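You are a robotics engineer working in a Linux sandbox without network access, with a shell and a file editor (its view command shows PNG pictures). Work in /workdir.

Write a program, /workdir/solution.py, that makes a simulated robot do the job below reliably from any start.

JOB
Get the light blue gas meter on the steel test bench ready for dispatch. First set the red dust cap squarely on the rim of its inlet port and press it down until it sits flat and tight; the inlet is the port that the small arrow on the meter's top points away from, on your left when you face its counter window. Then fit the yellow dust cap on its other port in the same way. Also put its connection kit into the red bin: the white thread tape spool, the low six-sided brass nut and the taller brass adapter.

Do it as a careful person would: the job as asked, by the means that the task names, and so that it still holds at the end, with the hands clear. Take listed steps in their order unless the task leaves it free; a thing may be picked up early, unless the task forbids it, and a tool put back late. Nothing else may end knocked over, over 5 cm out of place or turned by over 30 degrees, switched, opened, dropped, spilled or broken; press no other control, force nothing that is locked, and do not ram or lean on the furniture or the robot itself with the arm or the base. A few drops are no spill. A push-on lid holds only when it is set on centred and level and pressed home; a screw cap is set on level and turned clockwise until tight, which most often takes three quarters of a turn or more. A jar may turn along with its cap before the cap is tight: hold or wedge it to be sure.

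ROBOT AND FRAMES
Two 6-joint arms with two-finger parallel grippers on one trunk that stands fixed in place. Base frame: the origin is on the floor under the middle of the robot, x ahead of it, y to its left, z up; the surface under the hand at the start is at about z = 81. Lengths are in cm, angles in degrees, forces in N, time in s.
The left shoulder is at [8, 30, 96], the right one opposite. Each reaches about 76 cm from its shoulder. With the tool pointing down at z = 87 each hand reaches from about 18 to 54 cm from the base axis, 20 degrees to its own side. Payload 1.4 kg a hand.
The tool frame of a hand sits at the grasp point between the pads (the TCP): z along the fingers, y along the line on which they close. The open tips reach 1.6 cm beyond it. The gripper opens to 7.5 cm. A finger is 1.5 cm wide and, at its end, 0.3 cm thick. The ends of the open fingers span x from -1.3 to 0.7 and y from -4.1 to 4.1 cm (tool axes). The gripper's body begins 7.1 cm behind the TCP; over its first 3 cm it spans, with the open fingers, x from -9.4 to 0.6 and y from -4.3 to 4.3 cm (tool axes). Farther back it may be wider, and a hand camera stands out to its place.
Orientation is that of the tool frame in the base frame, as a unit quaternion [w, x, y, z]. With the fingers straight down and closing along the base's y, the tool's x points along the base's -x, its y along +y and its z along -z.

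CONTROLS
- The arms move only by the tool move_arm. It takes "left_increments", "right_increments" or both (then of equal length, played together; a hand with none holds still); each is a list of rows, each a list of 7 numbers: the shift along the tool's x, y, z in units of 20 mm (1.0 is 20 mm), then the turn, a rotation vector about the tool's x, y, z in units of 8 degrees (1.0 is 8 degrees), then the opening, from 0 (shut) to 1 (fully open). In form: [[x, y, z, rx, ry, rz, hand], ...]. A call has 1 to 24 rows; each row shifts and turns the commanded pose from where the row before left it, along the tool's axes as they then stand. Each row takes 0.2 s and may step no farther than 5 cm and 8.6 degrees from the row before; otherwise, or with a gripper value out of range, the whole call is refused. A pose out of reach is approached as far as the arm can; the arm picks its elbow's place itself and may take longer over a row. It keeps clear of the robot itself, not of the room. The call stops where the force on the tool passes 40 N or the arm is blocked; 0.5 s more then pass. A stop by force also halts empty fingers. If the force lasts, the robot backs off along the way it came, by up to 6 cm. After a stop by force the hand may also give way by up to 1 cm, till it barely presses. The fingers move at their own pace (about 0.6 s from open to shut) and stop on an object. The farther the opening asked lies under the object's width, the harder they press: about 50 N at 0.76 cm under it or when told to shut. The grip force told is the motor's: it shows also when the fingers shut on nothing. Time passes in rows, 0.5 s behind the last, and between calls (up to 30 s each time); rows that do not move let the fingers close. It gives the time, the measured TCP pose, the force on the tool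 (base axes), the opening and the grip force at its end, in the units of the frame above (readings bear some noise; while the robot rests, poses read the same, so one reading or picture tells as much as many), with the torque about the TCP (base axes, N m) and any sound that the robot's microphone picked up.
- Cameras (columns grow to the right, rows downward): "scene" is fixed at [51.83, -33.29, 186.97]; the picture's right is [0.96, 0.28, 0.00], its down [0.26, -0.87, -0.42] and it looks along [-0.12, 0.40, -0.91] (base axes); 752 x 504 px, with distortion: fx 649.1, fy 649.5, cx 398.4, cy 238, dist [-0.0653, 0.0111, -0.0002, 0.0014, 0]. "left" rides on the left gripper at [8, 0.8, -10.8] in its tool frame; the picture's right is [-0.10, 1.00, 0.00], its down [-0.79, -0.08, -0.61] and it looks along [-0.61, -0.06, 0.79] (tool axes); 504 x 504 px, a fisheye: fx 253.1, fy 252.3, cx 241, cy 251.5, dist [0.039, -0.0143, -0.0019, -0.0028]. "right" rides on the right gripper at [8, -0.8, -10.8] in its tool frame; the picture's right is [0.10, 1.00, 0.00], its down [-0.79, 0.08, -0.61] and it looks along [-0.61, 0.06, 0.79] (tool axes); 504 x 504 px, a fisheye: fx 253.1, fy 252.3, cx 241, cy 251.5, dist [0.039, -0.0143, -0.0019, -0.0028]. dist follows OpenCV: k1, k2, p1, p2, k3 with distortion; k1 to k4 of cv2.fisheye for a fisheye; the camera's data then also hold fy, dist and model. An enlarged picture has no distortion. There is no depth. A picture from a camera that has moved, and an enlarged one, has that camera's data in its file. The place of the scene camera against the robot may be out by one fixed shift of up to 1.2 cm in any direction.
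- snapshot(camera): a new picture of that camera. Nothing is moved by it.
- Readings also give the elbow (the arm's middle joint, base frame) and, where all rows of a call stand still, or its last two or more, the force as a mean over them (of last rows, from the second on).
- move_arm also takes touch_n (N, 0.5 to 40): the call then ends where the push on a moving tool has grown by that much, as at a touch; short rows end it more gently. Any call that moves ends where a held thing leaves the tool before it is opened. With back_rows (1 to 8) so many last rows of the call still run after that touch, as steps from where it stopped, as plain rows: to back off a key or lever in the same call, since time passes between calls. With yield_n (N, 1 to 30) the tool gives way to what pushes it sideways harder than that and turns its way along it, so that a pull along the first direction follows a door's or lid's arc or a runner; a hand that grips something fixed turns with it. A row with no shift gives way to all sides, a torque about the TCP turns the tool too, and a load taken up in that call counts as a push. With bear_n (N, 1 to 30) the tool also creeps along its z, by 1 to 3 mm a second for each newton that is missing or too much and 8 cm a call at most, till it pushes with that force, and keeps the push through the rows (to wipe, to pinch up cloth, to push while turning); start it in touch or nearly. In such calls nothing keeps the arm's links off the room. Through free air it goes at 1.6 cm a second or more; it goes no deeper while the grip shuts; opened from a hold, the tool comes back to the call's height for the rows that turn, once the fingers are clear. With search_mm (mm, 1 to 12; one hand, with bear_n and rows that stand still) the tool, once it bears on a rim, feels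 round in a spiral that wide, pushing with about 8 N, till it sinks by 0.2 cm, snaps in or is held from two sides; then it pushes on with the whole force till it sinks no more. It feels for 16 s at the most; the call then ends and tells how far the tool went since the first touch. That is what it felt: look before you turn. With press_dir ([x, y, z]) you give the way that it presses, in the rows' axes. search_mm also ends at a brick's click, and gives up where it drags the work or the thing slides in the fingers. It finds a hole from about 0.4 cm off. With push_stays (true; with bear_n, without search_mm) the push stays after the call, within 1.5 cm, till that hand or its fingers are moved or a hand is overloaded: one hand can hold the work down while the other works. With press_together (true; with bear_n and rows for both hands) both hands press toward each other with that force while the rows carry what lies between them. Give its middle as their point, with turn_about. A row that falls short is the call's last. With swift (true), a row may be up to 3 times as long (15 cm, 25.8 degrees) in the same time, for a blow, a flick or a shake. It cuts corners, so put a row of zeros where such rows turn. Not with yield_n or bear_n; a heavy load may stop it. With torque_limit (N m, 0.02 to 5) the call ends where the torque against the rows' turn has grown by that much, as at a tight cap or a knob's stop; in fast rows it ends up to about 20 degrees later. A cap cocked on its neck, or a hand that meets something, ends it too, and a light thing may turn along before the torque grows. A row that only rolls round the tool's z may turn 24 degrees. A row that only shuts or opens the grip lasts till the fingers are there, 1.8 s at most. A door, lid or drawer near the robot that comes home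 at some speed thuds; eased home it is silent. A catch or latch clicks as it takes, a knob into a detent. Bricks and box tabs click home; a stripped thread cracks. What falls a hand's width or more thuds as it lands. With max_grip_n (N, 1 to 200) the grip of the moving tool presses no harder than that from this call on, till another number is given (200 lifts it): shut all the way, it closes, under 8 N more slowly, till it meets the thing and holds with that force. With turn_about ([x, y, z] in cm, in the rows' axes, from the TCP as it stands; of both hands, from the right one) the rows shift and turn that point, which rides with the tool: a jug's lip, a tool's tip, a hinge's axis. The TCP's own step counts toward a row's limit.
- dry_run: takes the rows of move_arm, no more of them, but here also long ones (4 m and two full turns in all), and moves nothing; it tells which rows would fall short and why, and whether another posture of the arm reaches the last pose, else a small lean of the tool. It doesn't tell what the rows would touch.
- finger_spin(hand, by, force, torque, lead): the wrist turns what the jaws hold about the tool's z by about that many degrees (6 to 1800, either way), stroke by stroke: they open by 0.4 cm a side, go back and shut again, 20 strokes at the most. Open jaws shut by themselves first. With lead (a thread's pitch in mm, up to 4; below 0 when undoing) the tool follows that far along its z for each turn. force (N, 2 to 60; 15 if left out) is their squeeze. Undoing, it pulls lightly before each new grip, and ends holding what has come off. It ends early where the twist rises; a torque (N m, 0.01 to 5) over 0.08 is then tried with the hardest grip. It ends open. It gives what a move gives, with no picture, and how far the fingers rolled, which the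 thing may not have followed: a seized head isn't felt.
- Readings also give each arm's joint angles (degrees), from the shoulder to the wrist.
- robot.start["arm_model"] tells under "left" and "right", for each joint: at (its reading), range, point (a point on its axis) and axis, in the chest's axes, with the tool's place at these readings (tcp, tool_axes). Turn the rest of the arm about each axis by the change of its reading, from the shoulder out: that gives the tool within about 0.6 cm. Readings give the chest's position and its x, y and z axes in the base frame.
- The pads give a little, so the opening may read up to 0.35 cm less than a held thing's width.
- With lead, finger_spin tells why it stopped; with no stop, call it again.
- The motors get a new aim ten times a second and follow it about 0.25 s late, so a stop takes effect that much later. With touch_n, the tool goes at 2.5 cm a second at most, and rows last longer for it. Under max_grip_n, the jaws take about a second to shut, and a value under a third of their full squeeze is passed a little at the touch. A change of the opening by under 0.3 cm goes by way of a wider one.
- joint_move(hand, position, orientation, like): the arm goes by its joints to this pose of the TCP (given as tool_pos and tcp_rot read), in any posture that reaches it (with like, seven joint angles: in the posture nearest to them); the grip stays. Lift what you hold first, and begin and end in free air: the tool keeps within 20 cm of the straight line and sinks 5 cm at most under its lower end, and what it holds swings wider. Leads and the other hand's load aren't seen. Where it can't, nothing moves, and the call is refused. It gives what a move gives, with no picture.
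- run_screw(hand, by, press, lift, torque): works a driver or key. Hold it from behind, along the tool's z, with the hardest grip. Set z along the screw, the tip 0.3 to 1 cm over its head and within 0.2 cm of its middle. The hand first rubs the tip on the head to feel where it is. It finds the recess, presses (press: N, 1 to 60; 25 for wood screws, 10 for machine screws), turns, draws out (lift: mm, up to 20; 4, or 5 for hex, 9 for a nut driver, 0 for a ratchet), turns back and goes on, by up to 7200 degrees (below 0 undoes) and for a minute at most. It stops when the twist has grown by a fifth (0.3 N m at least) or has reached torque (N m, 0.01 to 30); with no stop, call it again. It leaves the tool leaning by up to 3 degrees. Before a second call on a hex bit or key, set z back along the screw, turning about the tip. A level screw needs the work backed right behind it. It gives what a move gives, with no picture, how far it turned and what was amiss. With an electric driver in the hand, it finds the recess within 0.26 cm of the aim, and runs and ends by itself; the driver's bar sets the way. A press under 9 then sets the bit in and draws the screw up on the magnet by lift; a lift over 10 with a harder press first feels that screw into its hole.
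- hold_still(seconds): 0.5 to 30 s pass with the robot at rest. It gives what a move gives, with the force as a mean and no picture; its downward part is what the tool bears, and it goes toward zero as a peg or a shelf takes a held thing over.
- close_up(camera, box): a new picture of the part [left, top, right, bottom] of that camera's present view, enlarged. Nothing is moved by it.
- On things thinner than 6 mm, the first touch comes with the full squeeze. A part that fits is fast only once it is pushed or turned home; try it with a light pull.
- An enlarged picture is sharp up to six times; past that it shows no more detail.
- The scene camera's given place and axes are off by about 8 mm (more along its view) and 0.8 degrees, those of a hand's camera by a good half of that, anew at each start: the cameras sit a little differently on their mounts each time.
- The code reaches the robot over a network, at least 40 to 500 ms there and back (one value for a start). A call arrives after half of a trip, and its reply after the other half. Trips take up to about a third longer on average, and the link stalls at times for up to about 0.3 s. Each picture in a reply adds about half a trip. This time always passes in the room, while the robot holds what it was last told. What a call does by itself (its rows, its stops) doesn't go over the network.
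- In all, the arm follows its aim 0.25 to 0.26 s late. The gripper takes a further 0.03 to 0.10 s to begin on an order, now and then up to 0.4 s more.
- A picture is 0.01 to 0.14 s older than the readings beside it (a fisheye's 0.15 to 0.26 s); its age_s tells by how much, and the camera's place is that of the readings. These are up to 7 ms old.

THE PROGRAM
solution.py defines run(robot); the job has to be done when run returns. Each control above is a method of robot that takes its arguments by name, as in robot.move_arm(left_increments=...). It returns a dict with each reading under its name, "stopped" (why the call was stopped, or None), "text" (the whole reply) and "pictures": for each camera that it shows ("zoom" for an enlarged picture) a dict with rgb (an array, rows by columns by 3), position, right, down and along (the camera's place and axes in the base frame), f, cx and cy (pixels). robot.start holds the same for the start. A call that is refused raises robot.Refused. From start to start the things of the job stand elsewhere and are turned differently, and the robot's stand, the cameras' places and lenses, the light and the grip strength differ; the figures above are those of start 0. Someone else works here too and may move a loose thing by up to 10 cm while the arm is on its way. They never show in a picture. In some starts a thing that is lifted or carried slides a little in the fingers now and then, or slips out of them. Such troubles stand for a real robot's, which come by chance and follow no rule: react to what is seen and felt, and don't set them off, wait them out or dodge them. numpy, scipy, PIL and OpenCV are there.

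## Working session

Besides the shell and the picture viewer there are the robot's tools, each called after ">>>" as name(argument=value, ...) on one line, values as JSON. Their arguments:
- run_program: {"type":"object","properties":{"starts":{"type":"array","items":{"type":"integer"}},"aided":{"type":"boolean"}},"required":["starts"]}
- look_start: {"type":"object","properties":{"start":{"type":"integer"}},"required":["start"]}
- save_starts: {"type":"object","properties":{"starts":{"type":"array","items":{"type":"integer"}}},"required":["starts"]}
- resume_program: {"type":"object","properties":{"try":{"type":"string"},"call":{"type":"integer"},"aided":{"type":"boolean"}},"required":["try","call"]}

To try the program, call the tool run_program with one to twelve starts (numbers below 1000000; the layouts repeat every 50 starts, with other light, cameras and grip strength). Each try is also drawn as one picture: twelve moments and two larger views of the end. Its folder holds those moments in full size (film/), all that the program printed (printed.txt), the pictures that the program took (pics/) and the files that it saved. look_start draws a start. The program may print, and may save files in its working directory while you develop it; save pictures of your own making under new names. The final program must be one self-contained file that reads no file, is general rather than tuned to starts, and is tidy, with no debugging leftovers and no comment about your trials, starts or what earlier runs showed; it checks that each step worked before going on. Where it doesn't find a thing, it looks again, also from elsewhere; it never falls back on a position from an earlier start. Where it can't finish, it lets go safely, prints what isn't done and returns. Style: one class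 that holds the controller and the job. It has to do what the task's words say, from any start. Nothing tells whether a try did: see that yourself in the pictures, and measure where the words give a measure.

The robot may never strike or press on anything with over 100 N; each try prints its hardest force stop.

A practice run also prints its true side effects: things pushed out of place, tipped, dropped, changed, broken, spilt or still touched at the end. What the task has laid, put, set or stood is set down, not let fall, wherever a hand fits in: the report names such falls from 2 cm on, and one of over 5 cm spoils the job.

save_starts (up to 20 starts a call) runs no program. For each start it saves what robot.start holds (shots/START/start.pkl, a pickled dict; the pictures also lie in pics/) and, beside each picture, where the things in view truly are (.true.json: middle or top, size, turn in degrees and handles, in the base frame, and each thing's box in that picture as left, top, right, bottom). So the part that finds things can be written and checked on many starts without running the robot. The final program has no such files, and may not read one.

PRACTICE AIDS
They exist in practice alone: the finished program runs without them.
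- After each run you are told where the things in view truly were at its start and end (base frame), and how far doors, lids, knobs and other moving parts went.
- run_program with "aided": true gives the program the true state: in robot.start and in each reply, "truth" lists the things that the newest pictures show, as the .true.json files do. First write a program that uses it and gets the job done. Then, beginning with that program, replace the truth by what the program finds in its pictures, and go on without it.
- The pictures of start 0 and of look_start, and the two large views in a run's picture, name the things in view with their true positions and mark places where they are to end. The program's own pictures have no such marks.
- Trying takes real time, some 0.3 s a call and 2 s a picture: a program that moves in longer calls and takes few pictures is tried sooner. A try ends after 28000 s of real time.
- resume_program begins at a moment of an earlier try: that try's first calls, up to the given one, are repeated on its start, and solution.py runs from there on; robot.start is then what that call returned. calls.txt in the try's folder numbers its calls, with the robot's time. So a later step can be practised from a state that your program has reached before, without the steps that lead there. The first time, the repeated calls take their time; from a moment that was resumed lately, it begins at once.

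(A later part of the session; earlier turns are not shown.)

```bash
        """Rate the grips for setting a thing down at each of the (origin, merit) places."""
        ratings, walls = [], self.solids(('bin', name))[1:]
        for origin, merit in places:
            rating = self.rate(hand, grips, origin, GRIP_WIDTH[name] + 0.8, ('bin', name), (0, 2, 5, 10), enough=1.1)
            passing = origin + rating.ways * max(self.bench + 8 - origin[2], 4)
            rating.score += np.where(distance_to(walls, passing) > SHAPES[name].half[0] + 0.3, merit, NO_GOOD)
            ratings.append(vars(rating))
        return SimpleNamespace(**{key: np.concatenate([rating[key] for rating in ratings], 1) for key in ratings[0]})

    def bin_places(self, name, step, drops):
        """Where a thing can stand in the bin: on a free part of the floor, toward an end, or squarely on the spool."""
        radius, places = SHAPES[name].half[0], []
        for x in np.arange(-3, 3.1, step):
            for y in np.arange(-4.5, 4.6, step):
                gaps = [length(place[:2] - [x, y]) - SHAPES[item].half[0] for item, place in self.stowed.items()]
                gap = min([5.2 - abs(x), y + 7.1, 6.5 - y] + gaps) - radius
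                if gap > 0.2:
                    places.append(([x, y, BIN_FLOOR], min(gap - 0.8, 0) + 0.12 * (abs(y) - 3) * (name != KIT[-1])))
        if 'tape' in self.stowed and len(self.stowed) == 1:
            places.append((self.stowed['tape'] + UP * SHAPES['tape'].height, -0.7))
        places = places or [([0, 0, 4], 0)]
        return [(self.place('bin', place) + UP * drop, merit + DROPS[drop]) for place, merit in places for drop in drops]

    def bench_places(self, near):
        """Free places along the bench's front edge, those near a point preferred."""
        rows = self.edge + np.array([5, 9]) if self.edge else [near[0]]
        places = [np.array([x, y, self.bench]) for x in rows for y in np.arange(-48, 49, 4)]
        return [(place, -0.01 * length(place - near)) for place in places if distance_to(self.solids()[1:], place) > 5]

    def put(self, hand, position, frame, way):
        """Lower the held thing along a way until it stands, let go and lift the hand."""
        held = self.held[hand]
        self.creep(hand, position + 9 * way, frame, 0.2, 3)
        self.creep(hand, position + 3 * way, frame, 0.2, 3)
        self.creep(hand, position - 0.3 * UP, frame, 0.15, 3)
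        if self.pose(hand)[0][2] > position[2] + 1.2:
            raise RuntimeError(f'something is in the way of the {held.name}')
        self.let_go(hand, 0.9)
        self.creep(hand, position + 10 * way, frame, calls=1)

    def let_go(self, hand, gap):
        held, self.held[hand] = self.held[hand], None
        position, frame = self.pose(hand)
        self.things[held.name] = SimpleNamespace(origin=position + frame @ held.offset, yaw=0.0)
        self.set_fingers(hand, self.reading[hand + '_opening'] + gap)

    def put_on_bench(self, hand, places):
        rating = self.rate_puts(hand, self.held[hand].name, self.present_grip(hand), places)
        position, frame, way = self.best(hand, rating, 'bench')
        self.travel(hand, position + 9 * way, frame)
        self.put(hand, position, frame, way)

    # ------------------------------------------------------------ the caps

    def rate_port(self, hand, port, grips):
        """Rate the grips for holding a cap just over a port's rim."""
        return self.rate(hand, grips, self.port(port) + UP * (RIM + 0.5), 5.6, (port, *CAPS), (-0.5 - SKIRT, 0, 2, 4))

    def rests_on(self, cap, port):
        offset = self.things[cap].origin - self.port(port) - UP * (RIM - SKIRT)
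        return length(offset[:2]) < 0.9 and abs(offset[2]) < 0.7

    def fetch_cap(self, hand, cap, helper, wishes):
        """Take up a located cap with a tilt that the wishes allow; the helper first moves it if it lies badly."""

        def worth(origin):
            return np.minimum(self.rate_pick(hand, cap, origin).score.max(1), wishes).max()

        origin = self.things[cap].origin
        present = worth(origin)
        if present < min(0.5, wishes.max() - 0.3):
            places = [(place, merit + min(worth(place), 1.2)) for place, merit in self.bench_places(origin)]
            places = [(place, merit) for place, merit in places if merit > max(present, NO_GOOD / 2) + 0.2]
            if places:
                self.pick(helper, cap, self.rate_puts(helper, cap, self.grips(helper, cap), places).score.max(1))
                self.put_on_bench(helper, places)
                helper = None
        if helper != hand:
            self.locate(cap, hand)
        self.pick(hand, cap, wishes)

    def measure_port(self, hand, port, reach):
        """Fit the port's thread in a close-up and shift the meter to match."""
        meter = self.things['meter']
        fit = self.examine('port', hand, self.port(port), meter.yaw, reach)
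        if not fit:
            raise RuntimeError(f'the {port} is not where it was')
        self.level(hand, fit)
        meter.origin = meter.origin + fit.origin - self.port(port)

    def seat(self, hand, port):
        """Set the held cap on the port, so that it sinks over the rim, and let go."""
        self.locate('meter', hand)
        self.inspect_grip(hand)
        position, frame, way = self.best(hand, self.rate_port(hand, port, self.present_grip(hand)), port)
        ahead = heading_of(frame)
        swing = turn(2, np.degrees(np.arctan2(ahead[1], ahead[0])))
        lowest_look = np.clip(self.port(port)[2] + 1.8 - (position + frame @ self.lenses[hand].eye)[2], 0.7, 4.5)

        def over_rim(height, beyond=0.0):
            (upright,), (lever,) = self.present_grip(hand)
            target = self.port(port) + UP * (RIM + height) + (way - UP) * max(height - 0.7, 0) + ahead * beyond
            return target - swing @ lever, swing @ upright

        def depth():
            here, axes = self.pose(hand)
            return RIM - (here + axes @ self.held[hand].offset - self.port(port))[2]

        self.travel(hand, *over_rim(max(lowest_look, 3.0)))
        self.measure_port(hand, port, 1.5)
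        for beyond in (0.05, 0.25, -0.2, 0.45):
            self.creep(hand, *over_rim(lowest_look, beyond))
            self.inspect_grip(hand)
            self.measure_port(hand, port, 0.4)
            self.creep(hand, *over_rim(0.3, beyond), 0.05, 8)
            for back in (0, 0.2, 0.4):
                self.creep(hand, *over_rim(-0.7, beyond - back), 0.1, 3)
                if depth() > 0.45:
                    here, axes = self.pose(hand)
                    self.creep(hand, here - UP * (SKIRT + 0.1 - depth()), axes, 0.1, 3)
                    break
            if depth() > 0.85:
                self.let_go(hand, 1.4)
                self.rise(hand, 5)
                return
            self.rise(hand, 1.5)
        raise RuntimeError(f'the cap does not slip over the {port}')

    def press(self, hand, cap, port):
        """Press the middle of the seated cap with the shut fingertips until it snaps home."""
        frames = attitude(TILTS, 0)
        grips = frames @ self.skew[hand].T, frames @ TIP_CORNER

        def on_top():
            rating = self.rate(hand, grips, self.things[cap].origin + UP * SHAPES[cap].height, 0.8, (port, cap), (0, 4))
            rating.score -= 0.1 * np.maximum(TILTS - 74, 0)[:, None]
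            return self.best(hand, rating, cap, 0.01)

        for force in (18, 24, 30):
            position, frame, way = on_top()
            self.opening[hand] = 0.8
            self.travel(hand, position + 4 * way, frame)
            if not self.confirm(cap, hand, 1.0) or not self.rests_on(cap, port):
                raise RuntimeError(f'the {cap} does not sit squarely on the {port}')
            position, frame, way = on_top()
            self.creep(hand, position + 0.4 * UP, frame, 0.08)
            self.creep(hand, position - 0.3 * UP, frame, calls=2)
            here, axes, joint_axes, joint_points = forward(hand, self.joints(hand))
            arms = np.cross(here + axes @ TIP_CORNER - joint_points, -UP) / 100
            stroke = np.degrees(np.sum(arms * joint_axes, 1) * force / STIFFNESS)
            shares = np.r_[np.linspace(0.1, 1, 10), 1, 1, 1, np.linspace(0.9, 0, 10)]
            self.play(hand, self.aim[hand] + shares[:, None] * stroke)
            self.rise(hand, 4)
            if self.snapped:
                return
        raise RuntimeError(f'the {cap} does not snap home')

    def fit_cap(self, cap, port):
        self.locate('meter', 'right')
        wishes = {hand: self.rate_port(hand, port, self.grips(hand, cap)).score.max(1) - 0.04 * np.maximum(TILTS - 68, 0)
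                  for hand in SIDE}
        hand = 'right' if wishes['right'].max() > min(0.6, wishes['left'].max() - 0.5) else 'left'
        helper = self.locate(cap)
        if self.edge is None:
            self.find_edge(helper, cap)
        if self.rests_on(cap, port):
            hand = helper
        else:
            self.snapped = False
            self.fetch_cap(hand, cap, helper, wishes[hand])
            self.seat(hand, port)
        self.press(hand, cap, port)
        del self.things[cap]
        self.capped.append(port)
        self.shapes['meter'] = meter_shape(self.capped)

    # ------------------------------------------------------------ the kit

    def note_stowed(self, name):
        """Note where a thing stands in the bin; False if it is not in there."""
        box = self.things['bin']
        offset = (self.things[name].origin - box.origin) @ turn(2, box.yaw)
        self.stowed.pop(name, None)
        if np.all(np.abs(offset) < [5.2, 7.2, 5]):
            self.stowed[name] = offset
        return name in self.stowed

    def stow(self, name):
        self.locate('bin', 'left')
        hand = self.locate(name)
        if self.note_stowed(name):
            return
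        places = self.bin_places(name, 1.5, (0, 1.4, 2.8))
        self.pick(hand, name, self.rate_puts(hand, name, self.grips(hand, name), places).score.max(1))
        self.locate('bin', hand)
        for look in range(3):
            rating = self.rate_puts(hand, name, self.present_grip(hand), self.bin_places(name, 0.75, DROPS))
            position, frame, way = self.best(hand, rating, 'bin', 0.002)
            if look and length(self.pose(hand)[0] - position - 10 * way) < 3:
                break
            self.travel(hand, position + 10 * way, frame)
            if not self.confirm('bin', hand):
                raise RuntimeError('the bin is no longer where it was')
        self.put(hand, position, frame, way)
        self.note_stowed(name)
        self.locate('bin', hand)
        if not self.confirm(name, hand):
            self.survey(name)
        if not self.note_stowed(name):
            raise RuntimeError(f'the {name} is not in the bin')

    # ------------------------------------------------------------ the whole job

    def get_clear(self):
        """Get both hands empty and away from the things, setting down what they hold."""
        for hand in SIDE:
            if self.held[hand]:
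                self.rise(hand, 6)
                self.put_on_bench(hand, self.bench_places(self.held[hand].source))
            elif not self.is_parked(hand):
                self.set_fingers(hand, self.reading[hand + '_opening'] + 1.5)
                self.rise(hand, 6)

    def attempt(self, what, step, *arguments):
        """Try a step until it works, getting the hands clear after each failure."""
        for number in range(ATTEMPTS):
            try:
                if number or any(self.held.values()):
                    self.get_clear()
                step(*arguments)
                return True
            except (RuntimeError, self.robot.Refused) as trouble:
                print(f'{what}: {trouble}')
        return False

    def prepare(self):
        for hand in SIDE:
            self.calibrate(hand)
        self.survey('meter', 'bin', *CAPS, *KIT)

    def run(self):
        undone = []
        self.attempt('looking round', self.prepare)
        for cap, port in CAPS.items():
            if undone or not self.attempt(cap, self.fit_cap, cap, port):
                undone.append(f'the {cap} is not on the {port}')
        self.attempt('meter', self.locate, 'meter', 'left')
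        for name in KIT:
            if not self.attempt(name, self.stow, name):
                undone.append(f'the {name} is not in the bin')
        if not self.attempt('parking', self.park, *SIDE):
            undone.append('the hands are not parked')
        print('Not done: ' + '; '.join(undone) if undone else 'The meter is capped and its kit is in the bin.')


def run(robot):
    Job(robot).run()
E
python - <<'E'
s=open('/workdir/dev/wrap.py').read()
a=s.index('_refine = refine'); b=s.index('def _desc')
s=s[:a]+'''_best_fit = best_fit
def best_fit(view, shape, poses, reach, lean):
    f = _best_fit(view, shape, poses, reach, lean); name = ([k for k, v in SHAPES.items() if v is shape] + ['meter'])[0]
    v = dict(vars(view)); v['rgb'] = cv2.imencode('.jpg', np.clip(view.rgb, 0, 255).astype(np.uint8), [cv2.IMWRITE_JPEG_QUALITY, 97])[1]
    _LOG.append(dict(name=name, view=v, origin=f.origin, axes=f.axes, support=f.support, truth=_J[0].robot.truth, guess=poses[len(poses) // 2], reach=reach, capped=list(_J[0].capped)))
    _say(f"  fit#{len(_LOG)-1} {name} {'scene' if view.eye[2] > 150 else 'hand'} {f.origin.round(1)} y{np.degrees(np.arctan2(f.axes[1,0], f.axes[0,0])):.0f} ln {np.degrees(np.cross(f.axes[:,2], UP))[:2].round(0)} sup {f.support:.2f}", _true(name, f.origin))
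    return f
'''+s[b:]
s=s.replace('''return f"err {near - o} tyaw {t['yaw']} ttilt {t['tilt']}"''','''return f"err {(near - o).round(1)} ty{t['yaw']:.0f} tt{t['tilt']}"''')
s=s.replace("_hook('calibrate', lambda s, a, r, n: _say('mount', s.mount, s.gains))","_hook('calibrate', lambda s, a, r, n: _say('mount', a[0], s.mount[a[0]], n))")
s=s.replace("a[2].origin","a[1].origin").replace("_say('  best', a[1], 'score %.2f' % a[0].score.max())","_say('  best', a[2], 'score %.2f' % a[1].score.max(), r[0], r[2])")
s=s.replace("'recover')","'get_clear', 'fit_cap')")
s=s.replace('''return f"{hand[0]} at {p} tilt''','''return f"{hand[0]} at {p.round(1)} tilt''')
s=s.replace("def run(robot):","""_lip = lip_match
def lip_match(*a):
    m = _lip(*a); _say('     lip %.2f' % m); return m
def run(robot):""")
open('/workdir/dev/wrap.py','w').write(s)
E
./build.sh dev
cat > dev/fake.py <<'E'
"""Offline planning test: perfect arm, perfect sight."""
import sys,glob,time,os,json,traceback
exec(''.join(open(f).read() for f in sorted(glob.glob('/workdir/src/[a-z]_*.py'))))
np.set_printoptions(suppress=True,linewidth=200,precision=1)
os.chdir('/workdir/dev'); sys.path.insert(0,'.')
from reach import layout
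def world(i,seed=None):
    T=layout(i); W={}; caps=sorted([t for k,t in T.items() if 'dust' in k],key=lambda t:-t['centre'][0])
    red=np.array([*caps[0]['centre'][:2],81.]); W['red cap']=[red,0]; W['yellow cap']=[red-[2,6,0],0]
    for k,n in (('bin','flat-cell bin'),('tape','thread tape'),('nut','union nut'),('adapter','brass adapter')): W[k]=[np.array([*T[n]['centre'][:2],81.]),T[n]['yaw']]
    m=T['gas meter']; W['meter']=[np.array([*m['centre'][:2],81.])+turn(2,m['yaw'])@[0,1.6,24.57],m['yaw']]
    edge=red[0]-8
    if seed is not None:
        g=np.random.default_rng(seed*100+i); c=W['meter'][0]-turn(2,m['yaw'])@[0,1.6,0]; y=g.uniform(-180,180); W['meter']=[c+turn(2,y)@[0,1.6,0],y]
        R={'meter':11,'bin':9}
        def ok(): return all(length((W[a][0]-W[b][0])[:2])>R.get(a,2.9)+R.get(b,2.9) for a in W for b in W if a<b and k in (a,b)) and edge+R.get(k,3)*.7<W[k][0][0]<edge+24
        k=g.choice(list(W)); o=W[k][0]
        for _ in range(50):
            a=g.uniform(0,6.3); W[k][0]=o+g.uniform(4,10)*np.array([np.cos(a),np.sin(a),0])
            if ok(): break
        else: W[k][0]=o
        print('  moved',k,W[k][0]-o,'meter yaw %.0f'%y)
    return W,edge
class R:
    class Refused(Exception): pass
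    def __init__(s):
        s.P={h:[np.array([39.5,30*SIDE[h],89.]),attitude(0,0),7.5] for h in SIDE}; s.start=s.read(); s.start['pictures']={}; s.t=0
    def read(s):
        r={'stopped':None,'text':'heard: snap'}
        for h,(p,F,o) in s.P.items(): r[h+'_tool_pos']=p.copy(); r[h+'_tcp_rot']=np.roll(Rotation.from_matrix(F).as_quat(),1); r[h+'_opening']=o
        return r
    def move_arm(s,**k):
        (h,rows),=k.items(); h=h.split('_')[0]; P=s.P[h]
        for r in np.array(rows):
            assert length(r[:3])*2<5 and length(r[3:6])*8<8.6, r
            P[0]=P[0]+P[1]@r[:3]*2; P[1]=P[1]@to_matrix(r[3:6]*8); P[2]=r[6]*7.5 or GRIP_WIDTH[s.job.target]; s.t+=.2
        return s.read()
FRICTION=FRICTION*0
class F(Job):
    def __init__(s,W,edge):
        r=R(); r.job=s; Job.__init__(s,r); s.W=W; s.E=edge; s.out=[]
        for h in SIDE: s.lenses[h]=SimpleNamespace(eye=np.array([8,.8*SIDE[h],-10.8]))
    def calibrate(s,h):
        for p,hd in ((CLEAR,0),(PARKED,45)): s.play(h,joint_path([s.aim[h],inverse(h,p*[1,SIDE[h],1],attitude(0,hd*SIDE[h]))],2.3))
    def snapshot(s,c): pass
    def confirm(s,n,c,reach=2): s.things[n]=SimpleNamespace(origin=s.W[n][0].copy(),yaw=s.W[n][1]); return True
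    def scan(s,n,c,v): return s.confirm(n,c)
    def find_edge(s,h,n): s.edge=s.E
    def inspect_grip(s,h): pass
    def measure_port(s,*a): pass
    def pick(s,h,n,w): s.target=n; Job.pick(s,h,n,w); s.out.append(f"| {n[:3]} {h[0]} pick {s.last}")
    def let_go(s,h,g):
        n=s.held[h].name; Job.let_go(s,h,g); o=s.things[n].origin.copy(); b=s.W['bin']; l=(o-b[0])@turn(2,b[1])
        s.out.append(f'put {s.last}'+(f' {l+[0,0,-.1]}' if n in KIT else ''))
        if n in KIT: o[2]=81.4+1.5*(n!='tape' and length((o-s.W['tape'][0])[:2])<2)
        elif o[2]<90: o[2]=81
        s.W[n]=[o,0]
    def best(s,h,r,what,inertia=0):
        p,Fr,w=Job.best(s,h,r,what,inertia); s.last=f"t{np.degrees(np.arccos(-Fr[2,2])):.0f}h{np.degrees(np.arctan2(-Fr[0,1],Fr[1,1])):.0f}={r.score.max():.1f}"; return p,Fr,w
if __name__=='__main__':
    seed=int(sys.argv[1]) or None
    for i in map(int,sys.argv[2:]):
        t=time.time(); j=F(*world(i,seed)); j.run(); print(i,f'{time.time()-t:.0f}s',*j.out,flush=True)
E
(OMP_NUM_THREADS=1 python dev/fake.py 0 0 1 2 3 4 5 6 7 8 9 > /tmp/f0.txt 2>&1 & OMP_NUM_THREADS=1 python dev/fake.py 0 10 11 12 13 14 15 16 17 18 19 > /tmp/f1.txt 2>&1; wait); grep -v "is capped" /tmp/f0.txt /tmp/f1.txt -h
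```

```text
1407 solution.py
0 9s | red r pick t38h45=1.9 put t37h30=2.0 | yel r pick t57h-5=2.0 put t58h50=1.9 | tap l pick t23h-10=2.0 put t22h0=0.7 [-0.  -1.5 -0. ] | nut l pick t23h-15=1.9 put t22h-15=0.0 [-0.  -1.5  2.2] | ada l pick t48h5=2.0 put t48h45=0.5 [ 2.2  3.8 -0. ]
1 9s | red r pick t48h50=1.7 put t47h25=2.0 | yel r pick t63h-5=2.0 put t63h30=2.0 | tap l pick t32h-5=2.0 put t33h0=0.7 [ 1.5 -1.5  0. ] | nut l pick t30h25=2.0 put t30h-5=0.1 [ 1.5 -1.5  2.2] | ada l pick t32h-15=0.9 put t33h-0=0.4 [-1.5  3.   1.4]
2 11s | red r pick t10h35=2.0 put t10h-35=2.1 | red r pick t85h-25=1.3 put t85h50=1.3 | yel r pick t52h-5=2.0 put t53h30=2.0 | tap l pick t35h-30=1.5 put t35h-5=0.7 [ 1.5 -1.5  0. ] | nut l pick t32h-5=2.0 put t32h-10=0.1 [ 1.5 -1.5  2.2] | ada l pick t32h20=2.0 put t32h0=0.4 [-1.5  3.   1.4]
3 7s | red r pick t52h45=1.2 put t53h25=2.0 | yel r pick t40h5=2.0 put t40h35=2.0 | tap l pick t23h10=2.0 put t23h-0=0.8 [ 0.  -1.5  0. ] | nut l pick t30h-25=1.9 put t30h-5=0.0 [ 0.  -1.5  2.2] | ada l pick t48h25=2.0 put t48h45=0.5 [ 2.2  3.8 -0. ]
4 8s | red r pick t52h45=1.1 put t52h25=2.0 | yel r pick t57h-10=2.0 put t58h10=2.0 | tap l pick t40h-20=2.0 put t40h-10=0.4 [-1.5 -1.5  1.4] | nut l pick t40h-5=1.9 put t40h-15=0.1 [-1.5 -1.5  2.2] | ada l pick t43h5=2.0 put t42h-25=0.2 [-0.8  3.8  0. ]
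5 9s | red r pick t57h40=0.6 put t57h25=2.0 | yel r pick t50h-5=2.0 put t50h15=2.0 | tap l pick t32h-25=2.0 put t32h-10=0.8 [ 1.5 -1.5  0. ] | nut l pick t32h-10=1.9 put t32h-20=0.1 [ 1.5 -1.5  2.2] | ada l pick t35h-20=0.8 put t35h-10=0.3 [-1.5  3.   1.4]
6 7s | red r pick t63h-50=0.6 put t62h20=2.0 | yel r pick t48h-5=2.0 put t48h30=2.0 | tap l pick t25h-0=2.0 put t25h-0=0.8 [-0.  -0.7  0. ] | nut l pick t30h-0=2.0 put t30h-0=0.1 [-0.  -0.7  2.2] | ada l pick t28h25=2.0 put t27h-5=-0.5 [ 2.3  3.7 -0. ]
7 8s | red r pick t57h40=0.6 put t57h25=2.0 | yel r pick t50h-5=2.0 put t50h15=2.0 | tap l pick t38h-25=1.9 put t38h0=0.6 [ 1.5 -1.5  0. ] | nut l pick t38h15=1.9 put t37h-20=0.1 [ 1.5 -1.5  2.2] | ada l pick t38h10=2.0 put t37h20=0.2 [-0.   3.8 -0. ]
8 9s | red r pick t35h90=1.9 put t35h15=2.0 | yel r pick t40h-10=2.0 put t40h30=2.0 | tap l pick t32h-20=2.0 put t33h0=0.7 [ 1.5 -1.5  0. ] | nut l pick t48h-50=1.0 put t47h-0=-0.2 [ 1.5 -1.5  2.2] | ada l pick t28h5=2.0 put t27h5=0.5 [-1.5  3.  -0. ]
9 8s | red r pick t65h-50=0.6 put t65h30=1.3 | yel r pick t48h-5=2.0 put t48h30=2.0 | tap l pick t38h-45=0.8 put t38h-0=0.7 [-1.5 -1.5 -0. ] | nut l pick t30h-5=1.9 put t30h0=0.1 [-1.5 -1.5  2.2] | ada l pick t30h25=2.0 put t30h-5=0.5 [1.5 3.  0.7]
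10 10s | red r pick t20h60=1.9 put t20h-10=2.2 | red r pick t68h15=1.9 put t67h15=2.0 | yel r pick t60h-5=2.0 put t60h15=2.0 | tap l pick t35h10=1.2 put t35h5=0.8 [-1.5 -1.5 -0. ] | nut l pick t45h-0=1.2 put t45h-0=0.0 [-1.5 -1.5  2.2] | ada l pick t32h-0=2.0 put t32h-0=0.3 [1.5 3.  0.7]
11 8s | red r pick t55h45=0.8 put t55h25=2.0 | yel r pick t55h-10=2.0 put t55h10=2.0 | tap l pick t38h-10=2.0 put t37h-0=0.6 [ 1.5 -1.5  0. ] | nut l pick t38h25=1.9 put t37h-20=0.1 [ 1.5 -1.5  2.2] | ada l pick t38h15=2.0 put t38h-0=0.2 [-1.5  3.   1.4]
12 9s | red r pick t55h45=0.8 put t55h10=1.9 | yel r pick t38h-5=2.0 put t38h20=2.0 | tap l pick t32h-10=2.0 put t33h-0=0.7 [ 1.5 -1.5 -0. ] | nut l pick t28h-10=1.9 put t27h-5=0.0 [ 1.5 -1.5  2.2] | ada l pick t28h15=2.0 put t27h5=0.5 [-1.5  3.  -0. ]
13 9s | red r pick t65h-50=0.6 put t65h30=2.0 | yel r pick t48h5=2.0 put t48h35=2.0 | tap l pick t35h-30=1.2 put t35h-5=0.7 [ 1.5 -1.5 -0. ] | nut l pick t28h25=1.9 put t27h-5=0.0 [ 1.5 -1.5  2.2] | ada l pick t25h25=2.0 put t25h10=0.6 [-1.5  3.  -0. ]
adapter: there is no room for the hand at the bin
adapter: there is no room for the hand at the bin
adapter: there is no room for the hand at the bin
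adapter: there is no room for the hand at the bin
adapter: there is no room for the hand at the bin
Not done: the adapter is not in the bin
14 11s | red r pick t35h55=1.9 put t35h25=2.0 | yel r pick t52h-5=2.0 put t53h20=2.0 | tap l pick t25h10=1.9 put t25h5=0.7 [ 0.  -0.8 -0. ] | nut l pick t32h-60=1.9 put t32h5=0.0 [ 0.  -0.8  2.2] | ada l pick t20h20=2.0 put t20h20=1.1 [  7.4 -29.2  -0.4] | ada l pick t20h20=2.0 put t20h20=1.1 [  7.4 -29.2  -0.4] | ada l pick t20h20=2.0 put t20h20=1.1 [  7.4 -29.2  -0.4] | ada l pick t20h20=2.0 put t20h20=1.1 [  7.4 -29.2  -0.4] | ada l pick t20h20=2.0 put t20h20=1.1 [  7.4 -29.2  -0.4]
15 9s | red r pick t65h-50=0.6 put t65h60=1.4 | yel r pick t40h-5=2.0 put t40h35=2.0 | tap l pick t23h-0=1.8 put t22h-0=0.8 [-0.  -1.5 -0. ] | nut l pick t30h-45=1.9 put t30h-10=0.1 [-0.  -1.5  2.2] | ada l pick t48h25=2.0 put t48h45=0.5 [ 2.2  3.8 -0. ]
16 9s | red r pick t38h75=1.9 put t37h30=2.0 | yel r pick t48h-5=2.0 put t48h20=2.0 | tap l pick t40h-65=0.1 put t40h-0=0.3 [ 1.5 -1.5 -0. ] | nut l pick t30h-20=2.0 put t30h-10=0.0 [ 1.5 -1.5  2.2] | ada l pick t25h10=2.0 put t25h10=0.6 [-1.5  3.   0.7]
17 10s | red r pick t40h50=1.9 put t40h25=2.0 | yel r pick t68h-5=2.0 put t68h-0=1.9 | tap l pick t35h-5=1.7 put t35h-5=0.7 [ 1.5 -1.5 -0. ] | nut l pick t25h-30=1.9 put t25h-0=0.0 [ 1.5 -1.5  2.2] | ada l pick t25h15=2.0 put t25h10=0.6 [-1.5  3.   0.7]
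18 8s | red r pick t48h80=1.4 put t48h-15=2.2 | red r pick t55h-40=1.6 put t55h20=1.8 | yel r pick t38h-10=2.0 put t38h15=2.0 | tap l pick t40h-25=2.0 put t40h-5=0.2 [ 1.5 -0.8  0.7] | nut l pick t40h-55=1.8 put t40h-15=0.0 [ 1.5 -0.8  2.2] | ada l pick t40h-10=2.0 put t40h-0=-0.3 [-1.5  3.8  1.4]
19 8s | red r pick t43h50=1.9 put t43h30=2.0 | yel r pick t78h15=1.9 put t78h-10=1.8 | tap l pick t32h15=2.0 put t32h0=0.7 [ 1.5 -1.5  0. ] | nut l pick t48h-25=0.9 put t47h0=-0.1 [ 1.5 -1.5  2.2] | ada l pick t32h35=2.0 put t32h0=0.4 [-1.5  3.   1.4]
```

```bash
cd /workdir; ls; wc -l src/*; cat build.sh
```

```text
build.sh
dev
pics
runs
shots
solution.py
src
src_v1
start0
   85 src/a_head.py
   68 src/b_camera.py
   67 src/c_shapes.py
   54 src/d_models.py
   95 src/e_fit.py
   92 src/e_spot.py
  145 src/f_arm.py
  722 src/g_job.py
 1328 total
#!/bin/bash
# ./build.sh -> clean solution ; ./build.sh dev -> with logging to log.txt
cd /workdir
cat src/[a-z]_*.py > solution.py
if [ "$1" = dev ]; then
cat dev/wrap.py >> solution.py
cat >> solution.py <<'F'
import builtins
_file = open('log.txt', 'w')
def print(*a):
    builtins.print(*a, file=_file, flush=True)
    if not str(a[0]).startswith(('[', ' ')): builtins.print(*a)
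F
fi
python -c "import ast;ast.parse(open('solution.py').read())" && wc -l solution.py
```

```bash
cd /workdir; cat src/a_head.py src/b_camera.py src/c_shapes.py src/d_models.py
```

```text
"""Cap both ports of the light blue gas meter and put its connection kit into the red bin.

Lengths are in cm, angles in degrees and forces in N, in the base frame unless said otherwise.
"""
from types import SimpleNamespace

import cv2
import numpy as np
from scipy.ndimage import map_coordinates
from scipy.optimize import least_squares
from scipy.spatial.transform import Rotation

UP = np.array([0.0, 0.0, 1.0])
SIDE = {'left': 1.0, 'right': -1.0}
PLAN_CELL = 0.2  # cm per pixel of a plan view
ATTEMPTS = 5

CAPS = {'red cap': 'inlet', 'yellow cap': 'outlet'}
KIT = ('tape', 'nut', 'adapter')
LOOKALIKES = ('yellow cap', 'nut', 'adapter')
BENCH = 81.0
METER_HEIGHT = 24.57  # from the bench to the feet of the ports
PORTS = {'inlet': -6.5, 'outlet': 6.5}  # along the meter's arrow
RIM = 3.43  # over a port's foot
SKIRT = 1.2  # how far a cap sinks over the rim
BIN_FLOOR = 0.4
BIN_WALLS = (  # x, y, half size and height, in the bin's own frame
    (-5.55, 0, (0.2, 7.9), 8), (5.55, 0, (0.2, 7.9), 8), (0, 7.75, (5.7, 0.2), 8), (0, 7.1, (5.5, 0.5), 7),
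    (0, -7.6, (5.7, 0.3), 4.6), (-5.1, -7.75, (0.5, 0.2), 8), (5.1, -7.75, (0.5, 0.2), 8))
DROPS = {0: 0, 0.7: -0.3, 1.4: -0.55, 2.8: -1.5}  # heights for letting go where the hand is cramped, and their merit
GRIP_WIDTH = {'red cap': 4.3, 'yellow cap': 4.3, 'tape': 5.4, 'nut': 3.9, 'adapter': 2.2}
GRIP_HEIGHT = {'red cap': 0.2, 'yellow cap': 0.2, 'tape': 0.2, 'nut': 0.3, 'adapter': 2.7}  # of the fingertips
LEAST_ROOM = -0.2
NO_GOOD = -99.0

FULL_OPENING = 7.5
PARKED = np.array([23.0, 47, 99])  # these places are for the left hand; the right one's are mirrored
CLEAR = np.array([33.0, 36, 97])
LOOKOUTS = (((33, 32, 105), 20, 0), ((34, 12, 120), 45, -20), ((34, 46, 105), 20, 10))  # place, tilt, heading
TILTS = np.arange(10, 86, 2.5)
HEADINGS = np.arange(-90, 91, 5)


# ---------------------------------------------------------------- rotations

def turn(axis, degrees):
    """Rotation about the x, y or z axis (0, 1, 2); an array of angles gives a stack."""
    angle = np.radians(degrees)
    i, j = (axis + 1) % 3, (axis + 2) % 3
    matrix = np.zeros(np.shape(angle) + (3, 3))
    matrix[..., axis, axis] = 1
    matrix[..., i, i] = matrix[..., j, j] = np.cos(angle)
    matrix[..., j, i], matrix[..., i, j] = np.sin(angle), -np.sin(angle)
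    return matrix


def to_vector(matrix):
    return Rotation.from_matrix(matrix).as_rotvec(degrees=True)


def to_matrix(vector):
    return Rotation.from_rotvec(vector, degrees=True).as_matrix()


def attitude(tilt, heading):
    """Tool axes with the fingers raised by tilt from straight down toward heading, closing level."""
    return turn(2, heading) @ turn(1, 180 - tilt)


def heading_of(frames):
    """The level direction in which a tilted tool points."""
    return unit(np.cross(frames[..., 1], UP))


def length(vectors):
    return np.linalg.norm(vectors, axis=-1)


def unit(vectors):
    return vectors / (length(vectors)[..., None] + 1e-9)


def wrap(degrees, period=360):
    return (degrees + period / 2) % period - period / 2


# ---------------------------------------------------------------- cameras

def make_view(picture):
    u, _, vt = np.linalg.svd(np.array([picture['right'], picture['down'], picture['along']], float).T)
    return SimpleNamespace(
        rgb=picture['rgb'].astype(np.float32), eye=np.array(picture['position'], float), axes=u @ vt,
        focal=np.array([picture['f'], picture.get('fy', picture['f'])]), centre=np.array([picture['cx'], picture['cy']]),
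        fisheye=picture.get('model') == 'fisheye', dist=np.array(picture.get('dist', [0] * 5), float))


def project(view, points):
    x, y, z = np.moveaxis((points - view.eye) @ view.axes, -1, 0)
    k = view.dist
    if view.fisheye:
        radius = np.hypot(x, y) + 1e-9
        angle = np.arctan2(radius, z)
        gain = angle * np.polyval([*k[3::-1], 1], np.minimum(angle ** 2, 2.0)) / radius
        return np.stack([x * gain, y * gain], -1) * view.focal + view.centre
    u, v = x / np.maximum(z, 1e-3), y / np.maximum(z, 1e-3)
    square = np.minimum(u * u + v * v, 1.5)
    gain = np.polyval([k[4], k[1], k[0], 1], square)
    return np.stack([u * gain + 2 * k[2] * u * v + k[3] * (square + 2 * u * u),
                     v * gain + 2 * k[3] * u * v + k[2] * (square + 2 * v * v)], -1) * view.focal + view.centre


def sight_line(view, pixel):
    """Unit direction in which a pixel looks."""
    flat = (np.asarray(pixel, float) - view.centre) / view.focal
    if view.fisheye:
        angle = radius = length(flat) + 1e-9
        for _ in range(8):
            angle = radius / np.polyval([*view.dist[3::-1], 1], angle ** 2)
        return view.axes @ np.append(flat * np.sin(angle) / radius, np.cos(angle))
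    return view.axes @ unit(np.append(cv2.undistortPoints(flat.reshape(1, 1, 2), np.eye(3), view.dist), 1))


def sample(image, pixels):
    pixels = pixels.astype(np.float32)
    return cv2.remap(image, pixels[..., 0], pixels[..., 1], cv2.INTER_LINEAR, borderMode=cv2.BORDER_REPLICATE)


def inside(view, pixels, border=2):
    return np.all((pixels >= border) & (pixels < np.array(view.rgb.shape[1::-1]) - border), -1)


def white_balance(rgb):
    """Channel gains that make the commonest colour of a wide picture, steel and concrete, grey."""
    pixels = rgb[::3, ::3].reshape(-1, 3)
    pixels = pixels[(pixels.min(1) > 50) & (pixels.max(1) < 240)]
    gains = 1 / np.median(pixels / pixels.mean(1, keepdims=True), axis=0)
    return gains.astype(np.float32)


def tint(rgb, colour):
    """How far each pixel has the colour, from 0 to 1."""
    red, green, blue = np.moveaxis(rgb, -1, 0)
    top = rgb.max(-1) + 12
    if colour == 'red':
        amount = (red - 1.6 * green + 0.6 * np.minimum(green, blue)) / top / 0.35
    elif colour == 'yellow':
        amount = np.minimum(np.minimum(red, green) - blue, 2 * (green - blue) - 0.7 * (red - blue)) / top / 0.25
    elif colour == 'blue':
        amount = np.minimum(blue - red, 3 * (blue - green) + 8) / top / 0.16
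    else:
        amount = rgb.min(-1) / 200
    return np.clip(amount, 0, 1).astype(np.float32)


# ---------------------------------------------------------------- shapes of the things

def part(corners, profile, coloured=slice(None), at=(0, 0), ceiling=np.inf):
    """A solid whose level sections are scaled copies of a convex polygon.

    The profile lists (scale, height) from the bottom outward, up the outside and inward over the top;
    coloured picks those of its segments that have the thing's colour; ceiling cuts corners short.
    """
    corners, profile = np.array(corners, float), np.array(profile, float)
    rings = np.dstack([profile[:, None, :1] * corners + at, np.minimum(np.repeat(profile[:, 1:], len(corners), 1), ceiling)])
    following = np.roll(rings, -1, 1)
    sides = np.roll(corners, -1, 0) - corners
    normals = unit(np.cross(np.c_[sides, np.zeros(len(sides))], rings[1:] + following[1:] - rings[:-1] - following[:-1]))
    walls = sides[:, ::-1] * [1, -1]
    colours = np.zeros(len(profile) - 1)
    colours[coloured] = 1
    grain = np.array([profile[:, 0].max(), profile[:, 1].max()]) / 200
    section = cv2.fillPoly(np.zeros((206, 206), np.uint8), [np.rint(profile / grain + 2).astype(np.int32)], 1)
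    section[:, :3] = section[:, 3:4]
    return SimpleNamespace(rings=rings, normals=normals, colours=colours, at=np.array(at), grain=grain,
                           middles=(rings[1:] + following[1:] + rings[:-1] + following[:-1]) / 4,
                           walls=walls / np.sum(walls * corners, 1, keepdims=True),
                           section=cv2.erode(section, np.ones((5, 5), np.uint8)))


def polygon(sides):
    angles = np.arange(sides) * 2 * np.pi / sides
    return np.c_[np.cos(angles), np.sin(angles)]


def outline(parts, eye, spacing):
    """Points on the edges that show from eye, all in the thing's own frame.

    Returns the points, the edges' directions, a point on the face beside each, and by how much
    more that face has the thing's colour than what lies across the edge.
    """
    edges = []
    for solid in parts:
        rings, normals, middles = solid.rings, solid.normals, solid.middles
        facing = np.sum(normals * (eye - middles), -1) > 0
        colours = solid.colours[:, None] * facing
        faces = np.dstack([facing, colours, normals, middles])
        level = rings[1:-1], np.roll(rings, -1, 1)[1:-1], faces[:-1], faces[1:]
        upright = rings[:-1], rings[1:], np.roll(faces, 1, 1), faces
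        for start, end, one, other in (level, upright):
            crease = (np.sum(one[..., 2:5] * other[..., 2:5], -1) < 0.75) | (one[..., 1] != other[..., 1])
            shown = (one[..., 0] != other[..., 0]) | (crease & (one[..., 0] > 0))
            beside = np.where(one[..., :1] > 0, one[..., 5:], other[..., 5:])
            contrast = (one[..., 1] - other[..., 1]) * np.where(one[..., 0] > 0, 1, -1)
            edges.append(np.dstack([start, end - start, beside, contrast])[shown])
    edges = np.vstack(edges)
    ends = np.cumsum(length(edges[:, 3:6]))
    marks = np.arange(spacing / 2, ends[-1], spacing)
    index = np.searchsorted(ends, marks)
    edges = edges[index]
    directions = unit(edges[:, 3:6])
    points = edges[:, :3] + edges[:, 3:6] - directions * (ends[index] - marks)[:, None]
    depth = length(np.ptp(points, axis=0))
    rays = points[:, None] + unit(eye - points)[:, None] * np.linspace(0.02, 1, 100)[:, None] ** 1.3 * depth
    seen = np.ones(len(points), bool)
    for solid in parts:
        scale = ((rays[..., :2] - solid.at) @ solid.walls.T).max(-1)
        cells = np.clip(np.rint(np.dstack([scale, rays[..., 2]]) / solid.grain + 2), 0, 205).astype(int)
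        seen &= ~solid.section[cells[..., 1], cells[..., 0]].any(1)
    return points[seen], directions[seen], edges[seen, 6:9], edges[seen, 9]


def shape(parts, colour, spacing, half, height, period=0, support=0.45):
    """A thing's model. It looks the same when turned by period; 0 stands for round.

    Support is the share of its outline that must lie on edges of a picture for it to count as seen.
    """
    return SimpleNamespace(parts=parts, colour=colour, spacing=spacing, half=half, height=height, period=period,
                           support=support)


def port_part(x, threaded=False):
    """A port from the meter's top to its rim: blue boss and neck, then the steel thread."""
    crests = [ring for z in np.linspace(1.88, 3.35, 7) for ring in ((1.48, z - 0.08), (1.66, z))]
    profile = [(0, 0), (2.39, 0), (2.06, 0.61), (1.7, 0.82), (1.7, 1.67), *(crests if threaded else []),
               (1.61, 3.5), (1.21, 3.5), (1.21, 2.0)]
    return part(polygon(14)[:, ::-1] * [-1, 1], np.array(profile) * 0.98, coloured=slice(4), at=(x, 0))


def cap_part(z=0.0, **options):
    profile = np.array([(0, 0), (2.15, 0), (2.15, 1.43), (2.1, 1.55), (1.98, 1.6), (0, 1.6)])
    return part(polygon(48), profile + [0, z], **options)


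def bin_part():
    """A tapered tray with rounded corners, whose wall is cut down to a lip at the -y end."""
    side = np.array([(4.6, -7.9), (4.7, -7.9), (5.2, -7.9), (5.54, -7.76), (5.68, -7.4),
                     (5.68, 7.4), (5.54, 7.76), (5.2, 7.9)])
    corners = np.vstack([side, side[::-1] * [-1, 1]])
    return part(corners, [(0, 0), (0.957, 0), (1, 8), (0.955, 8), (0.912, BIN_FLOOR), (0, BIN_FLOOR)],
                ceiling=np.where(np.abs(corners[:, 0]) < 4.65, 4.45, 8))


def meter_shape(capped):
    """The meter is known by its two ports, with the caps that are on them."""
    parts = [port_part(x) for x in PORTS.values()]
    parts += [cap_part(RIM - SKIRT, coloured=slice(0), at=(PORTS[port], 0)) for port in capped]
    return shape(parts, 'blue', 0.35, (10, 7), 3.5, 360 if len(capped) == 1 else 180, support=0.33)


SHAPES = {
    'red cap': shape([cap_part()], 'red', 0.2, (2.15, 2.15), 1.6),
    'yellow cap': shape([cap_part()], 'yellow', 0.2, (2.15, 2.15), 1.6),
    'tape': shape([part(polygon(32), [(1.15, 0), (2.68, 0), (2.68, 0.2), (2.4, 0.2), (2.4, 1.3), (2.68, 1.3),
                                      (2.68, 1.5), (1.15, 1.5), (1.15, 0)])], 'white', 0.25, (2.7, 2.7), 1.5),
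    'nut': shape([part(polygon(6), [(1.6, 0), (2.2, 0), (2.2, 1.7), (2.1, 1.8), (1.6, 1.8), (1.6, 0)])],
                 'yellow', 0.2, (2.2, 2.2), 1.8, 60),
    'adapter': shape([part(polygon(16), [(0, 0), (1.48, 0), (1.48, 1.58), (0, 1.58)]),
                      part(polygon(6), [(0, 1.58), (2.0, 1.58), (2.0, 2.33), (1.8, 2.48), (0, 2.48)]),
                      part(polygon(16), [(0, 2.48), (1.03, 2.48), (1.03, 4.0), (0.8, 4.0), (0.8, 2.48)])],
                     'yellow', 0.2, (2.0, 2.0), 4.0, 60),
    'bin': shape([bin_part()], 'red', 0.7, (6, 8), 8, 360, support=0.35),
    'meter': meter_shape([]),
    'port': shape([port_part(0, threaded=True)], 'blue', 0.12, (2.4, 2.4), 3.5, support=0.4),
}
```

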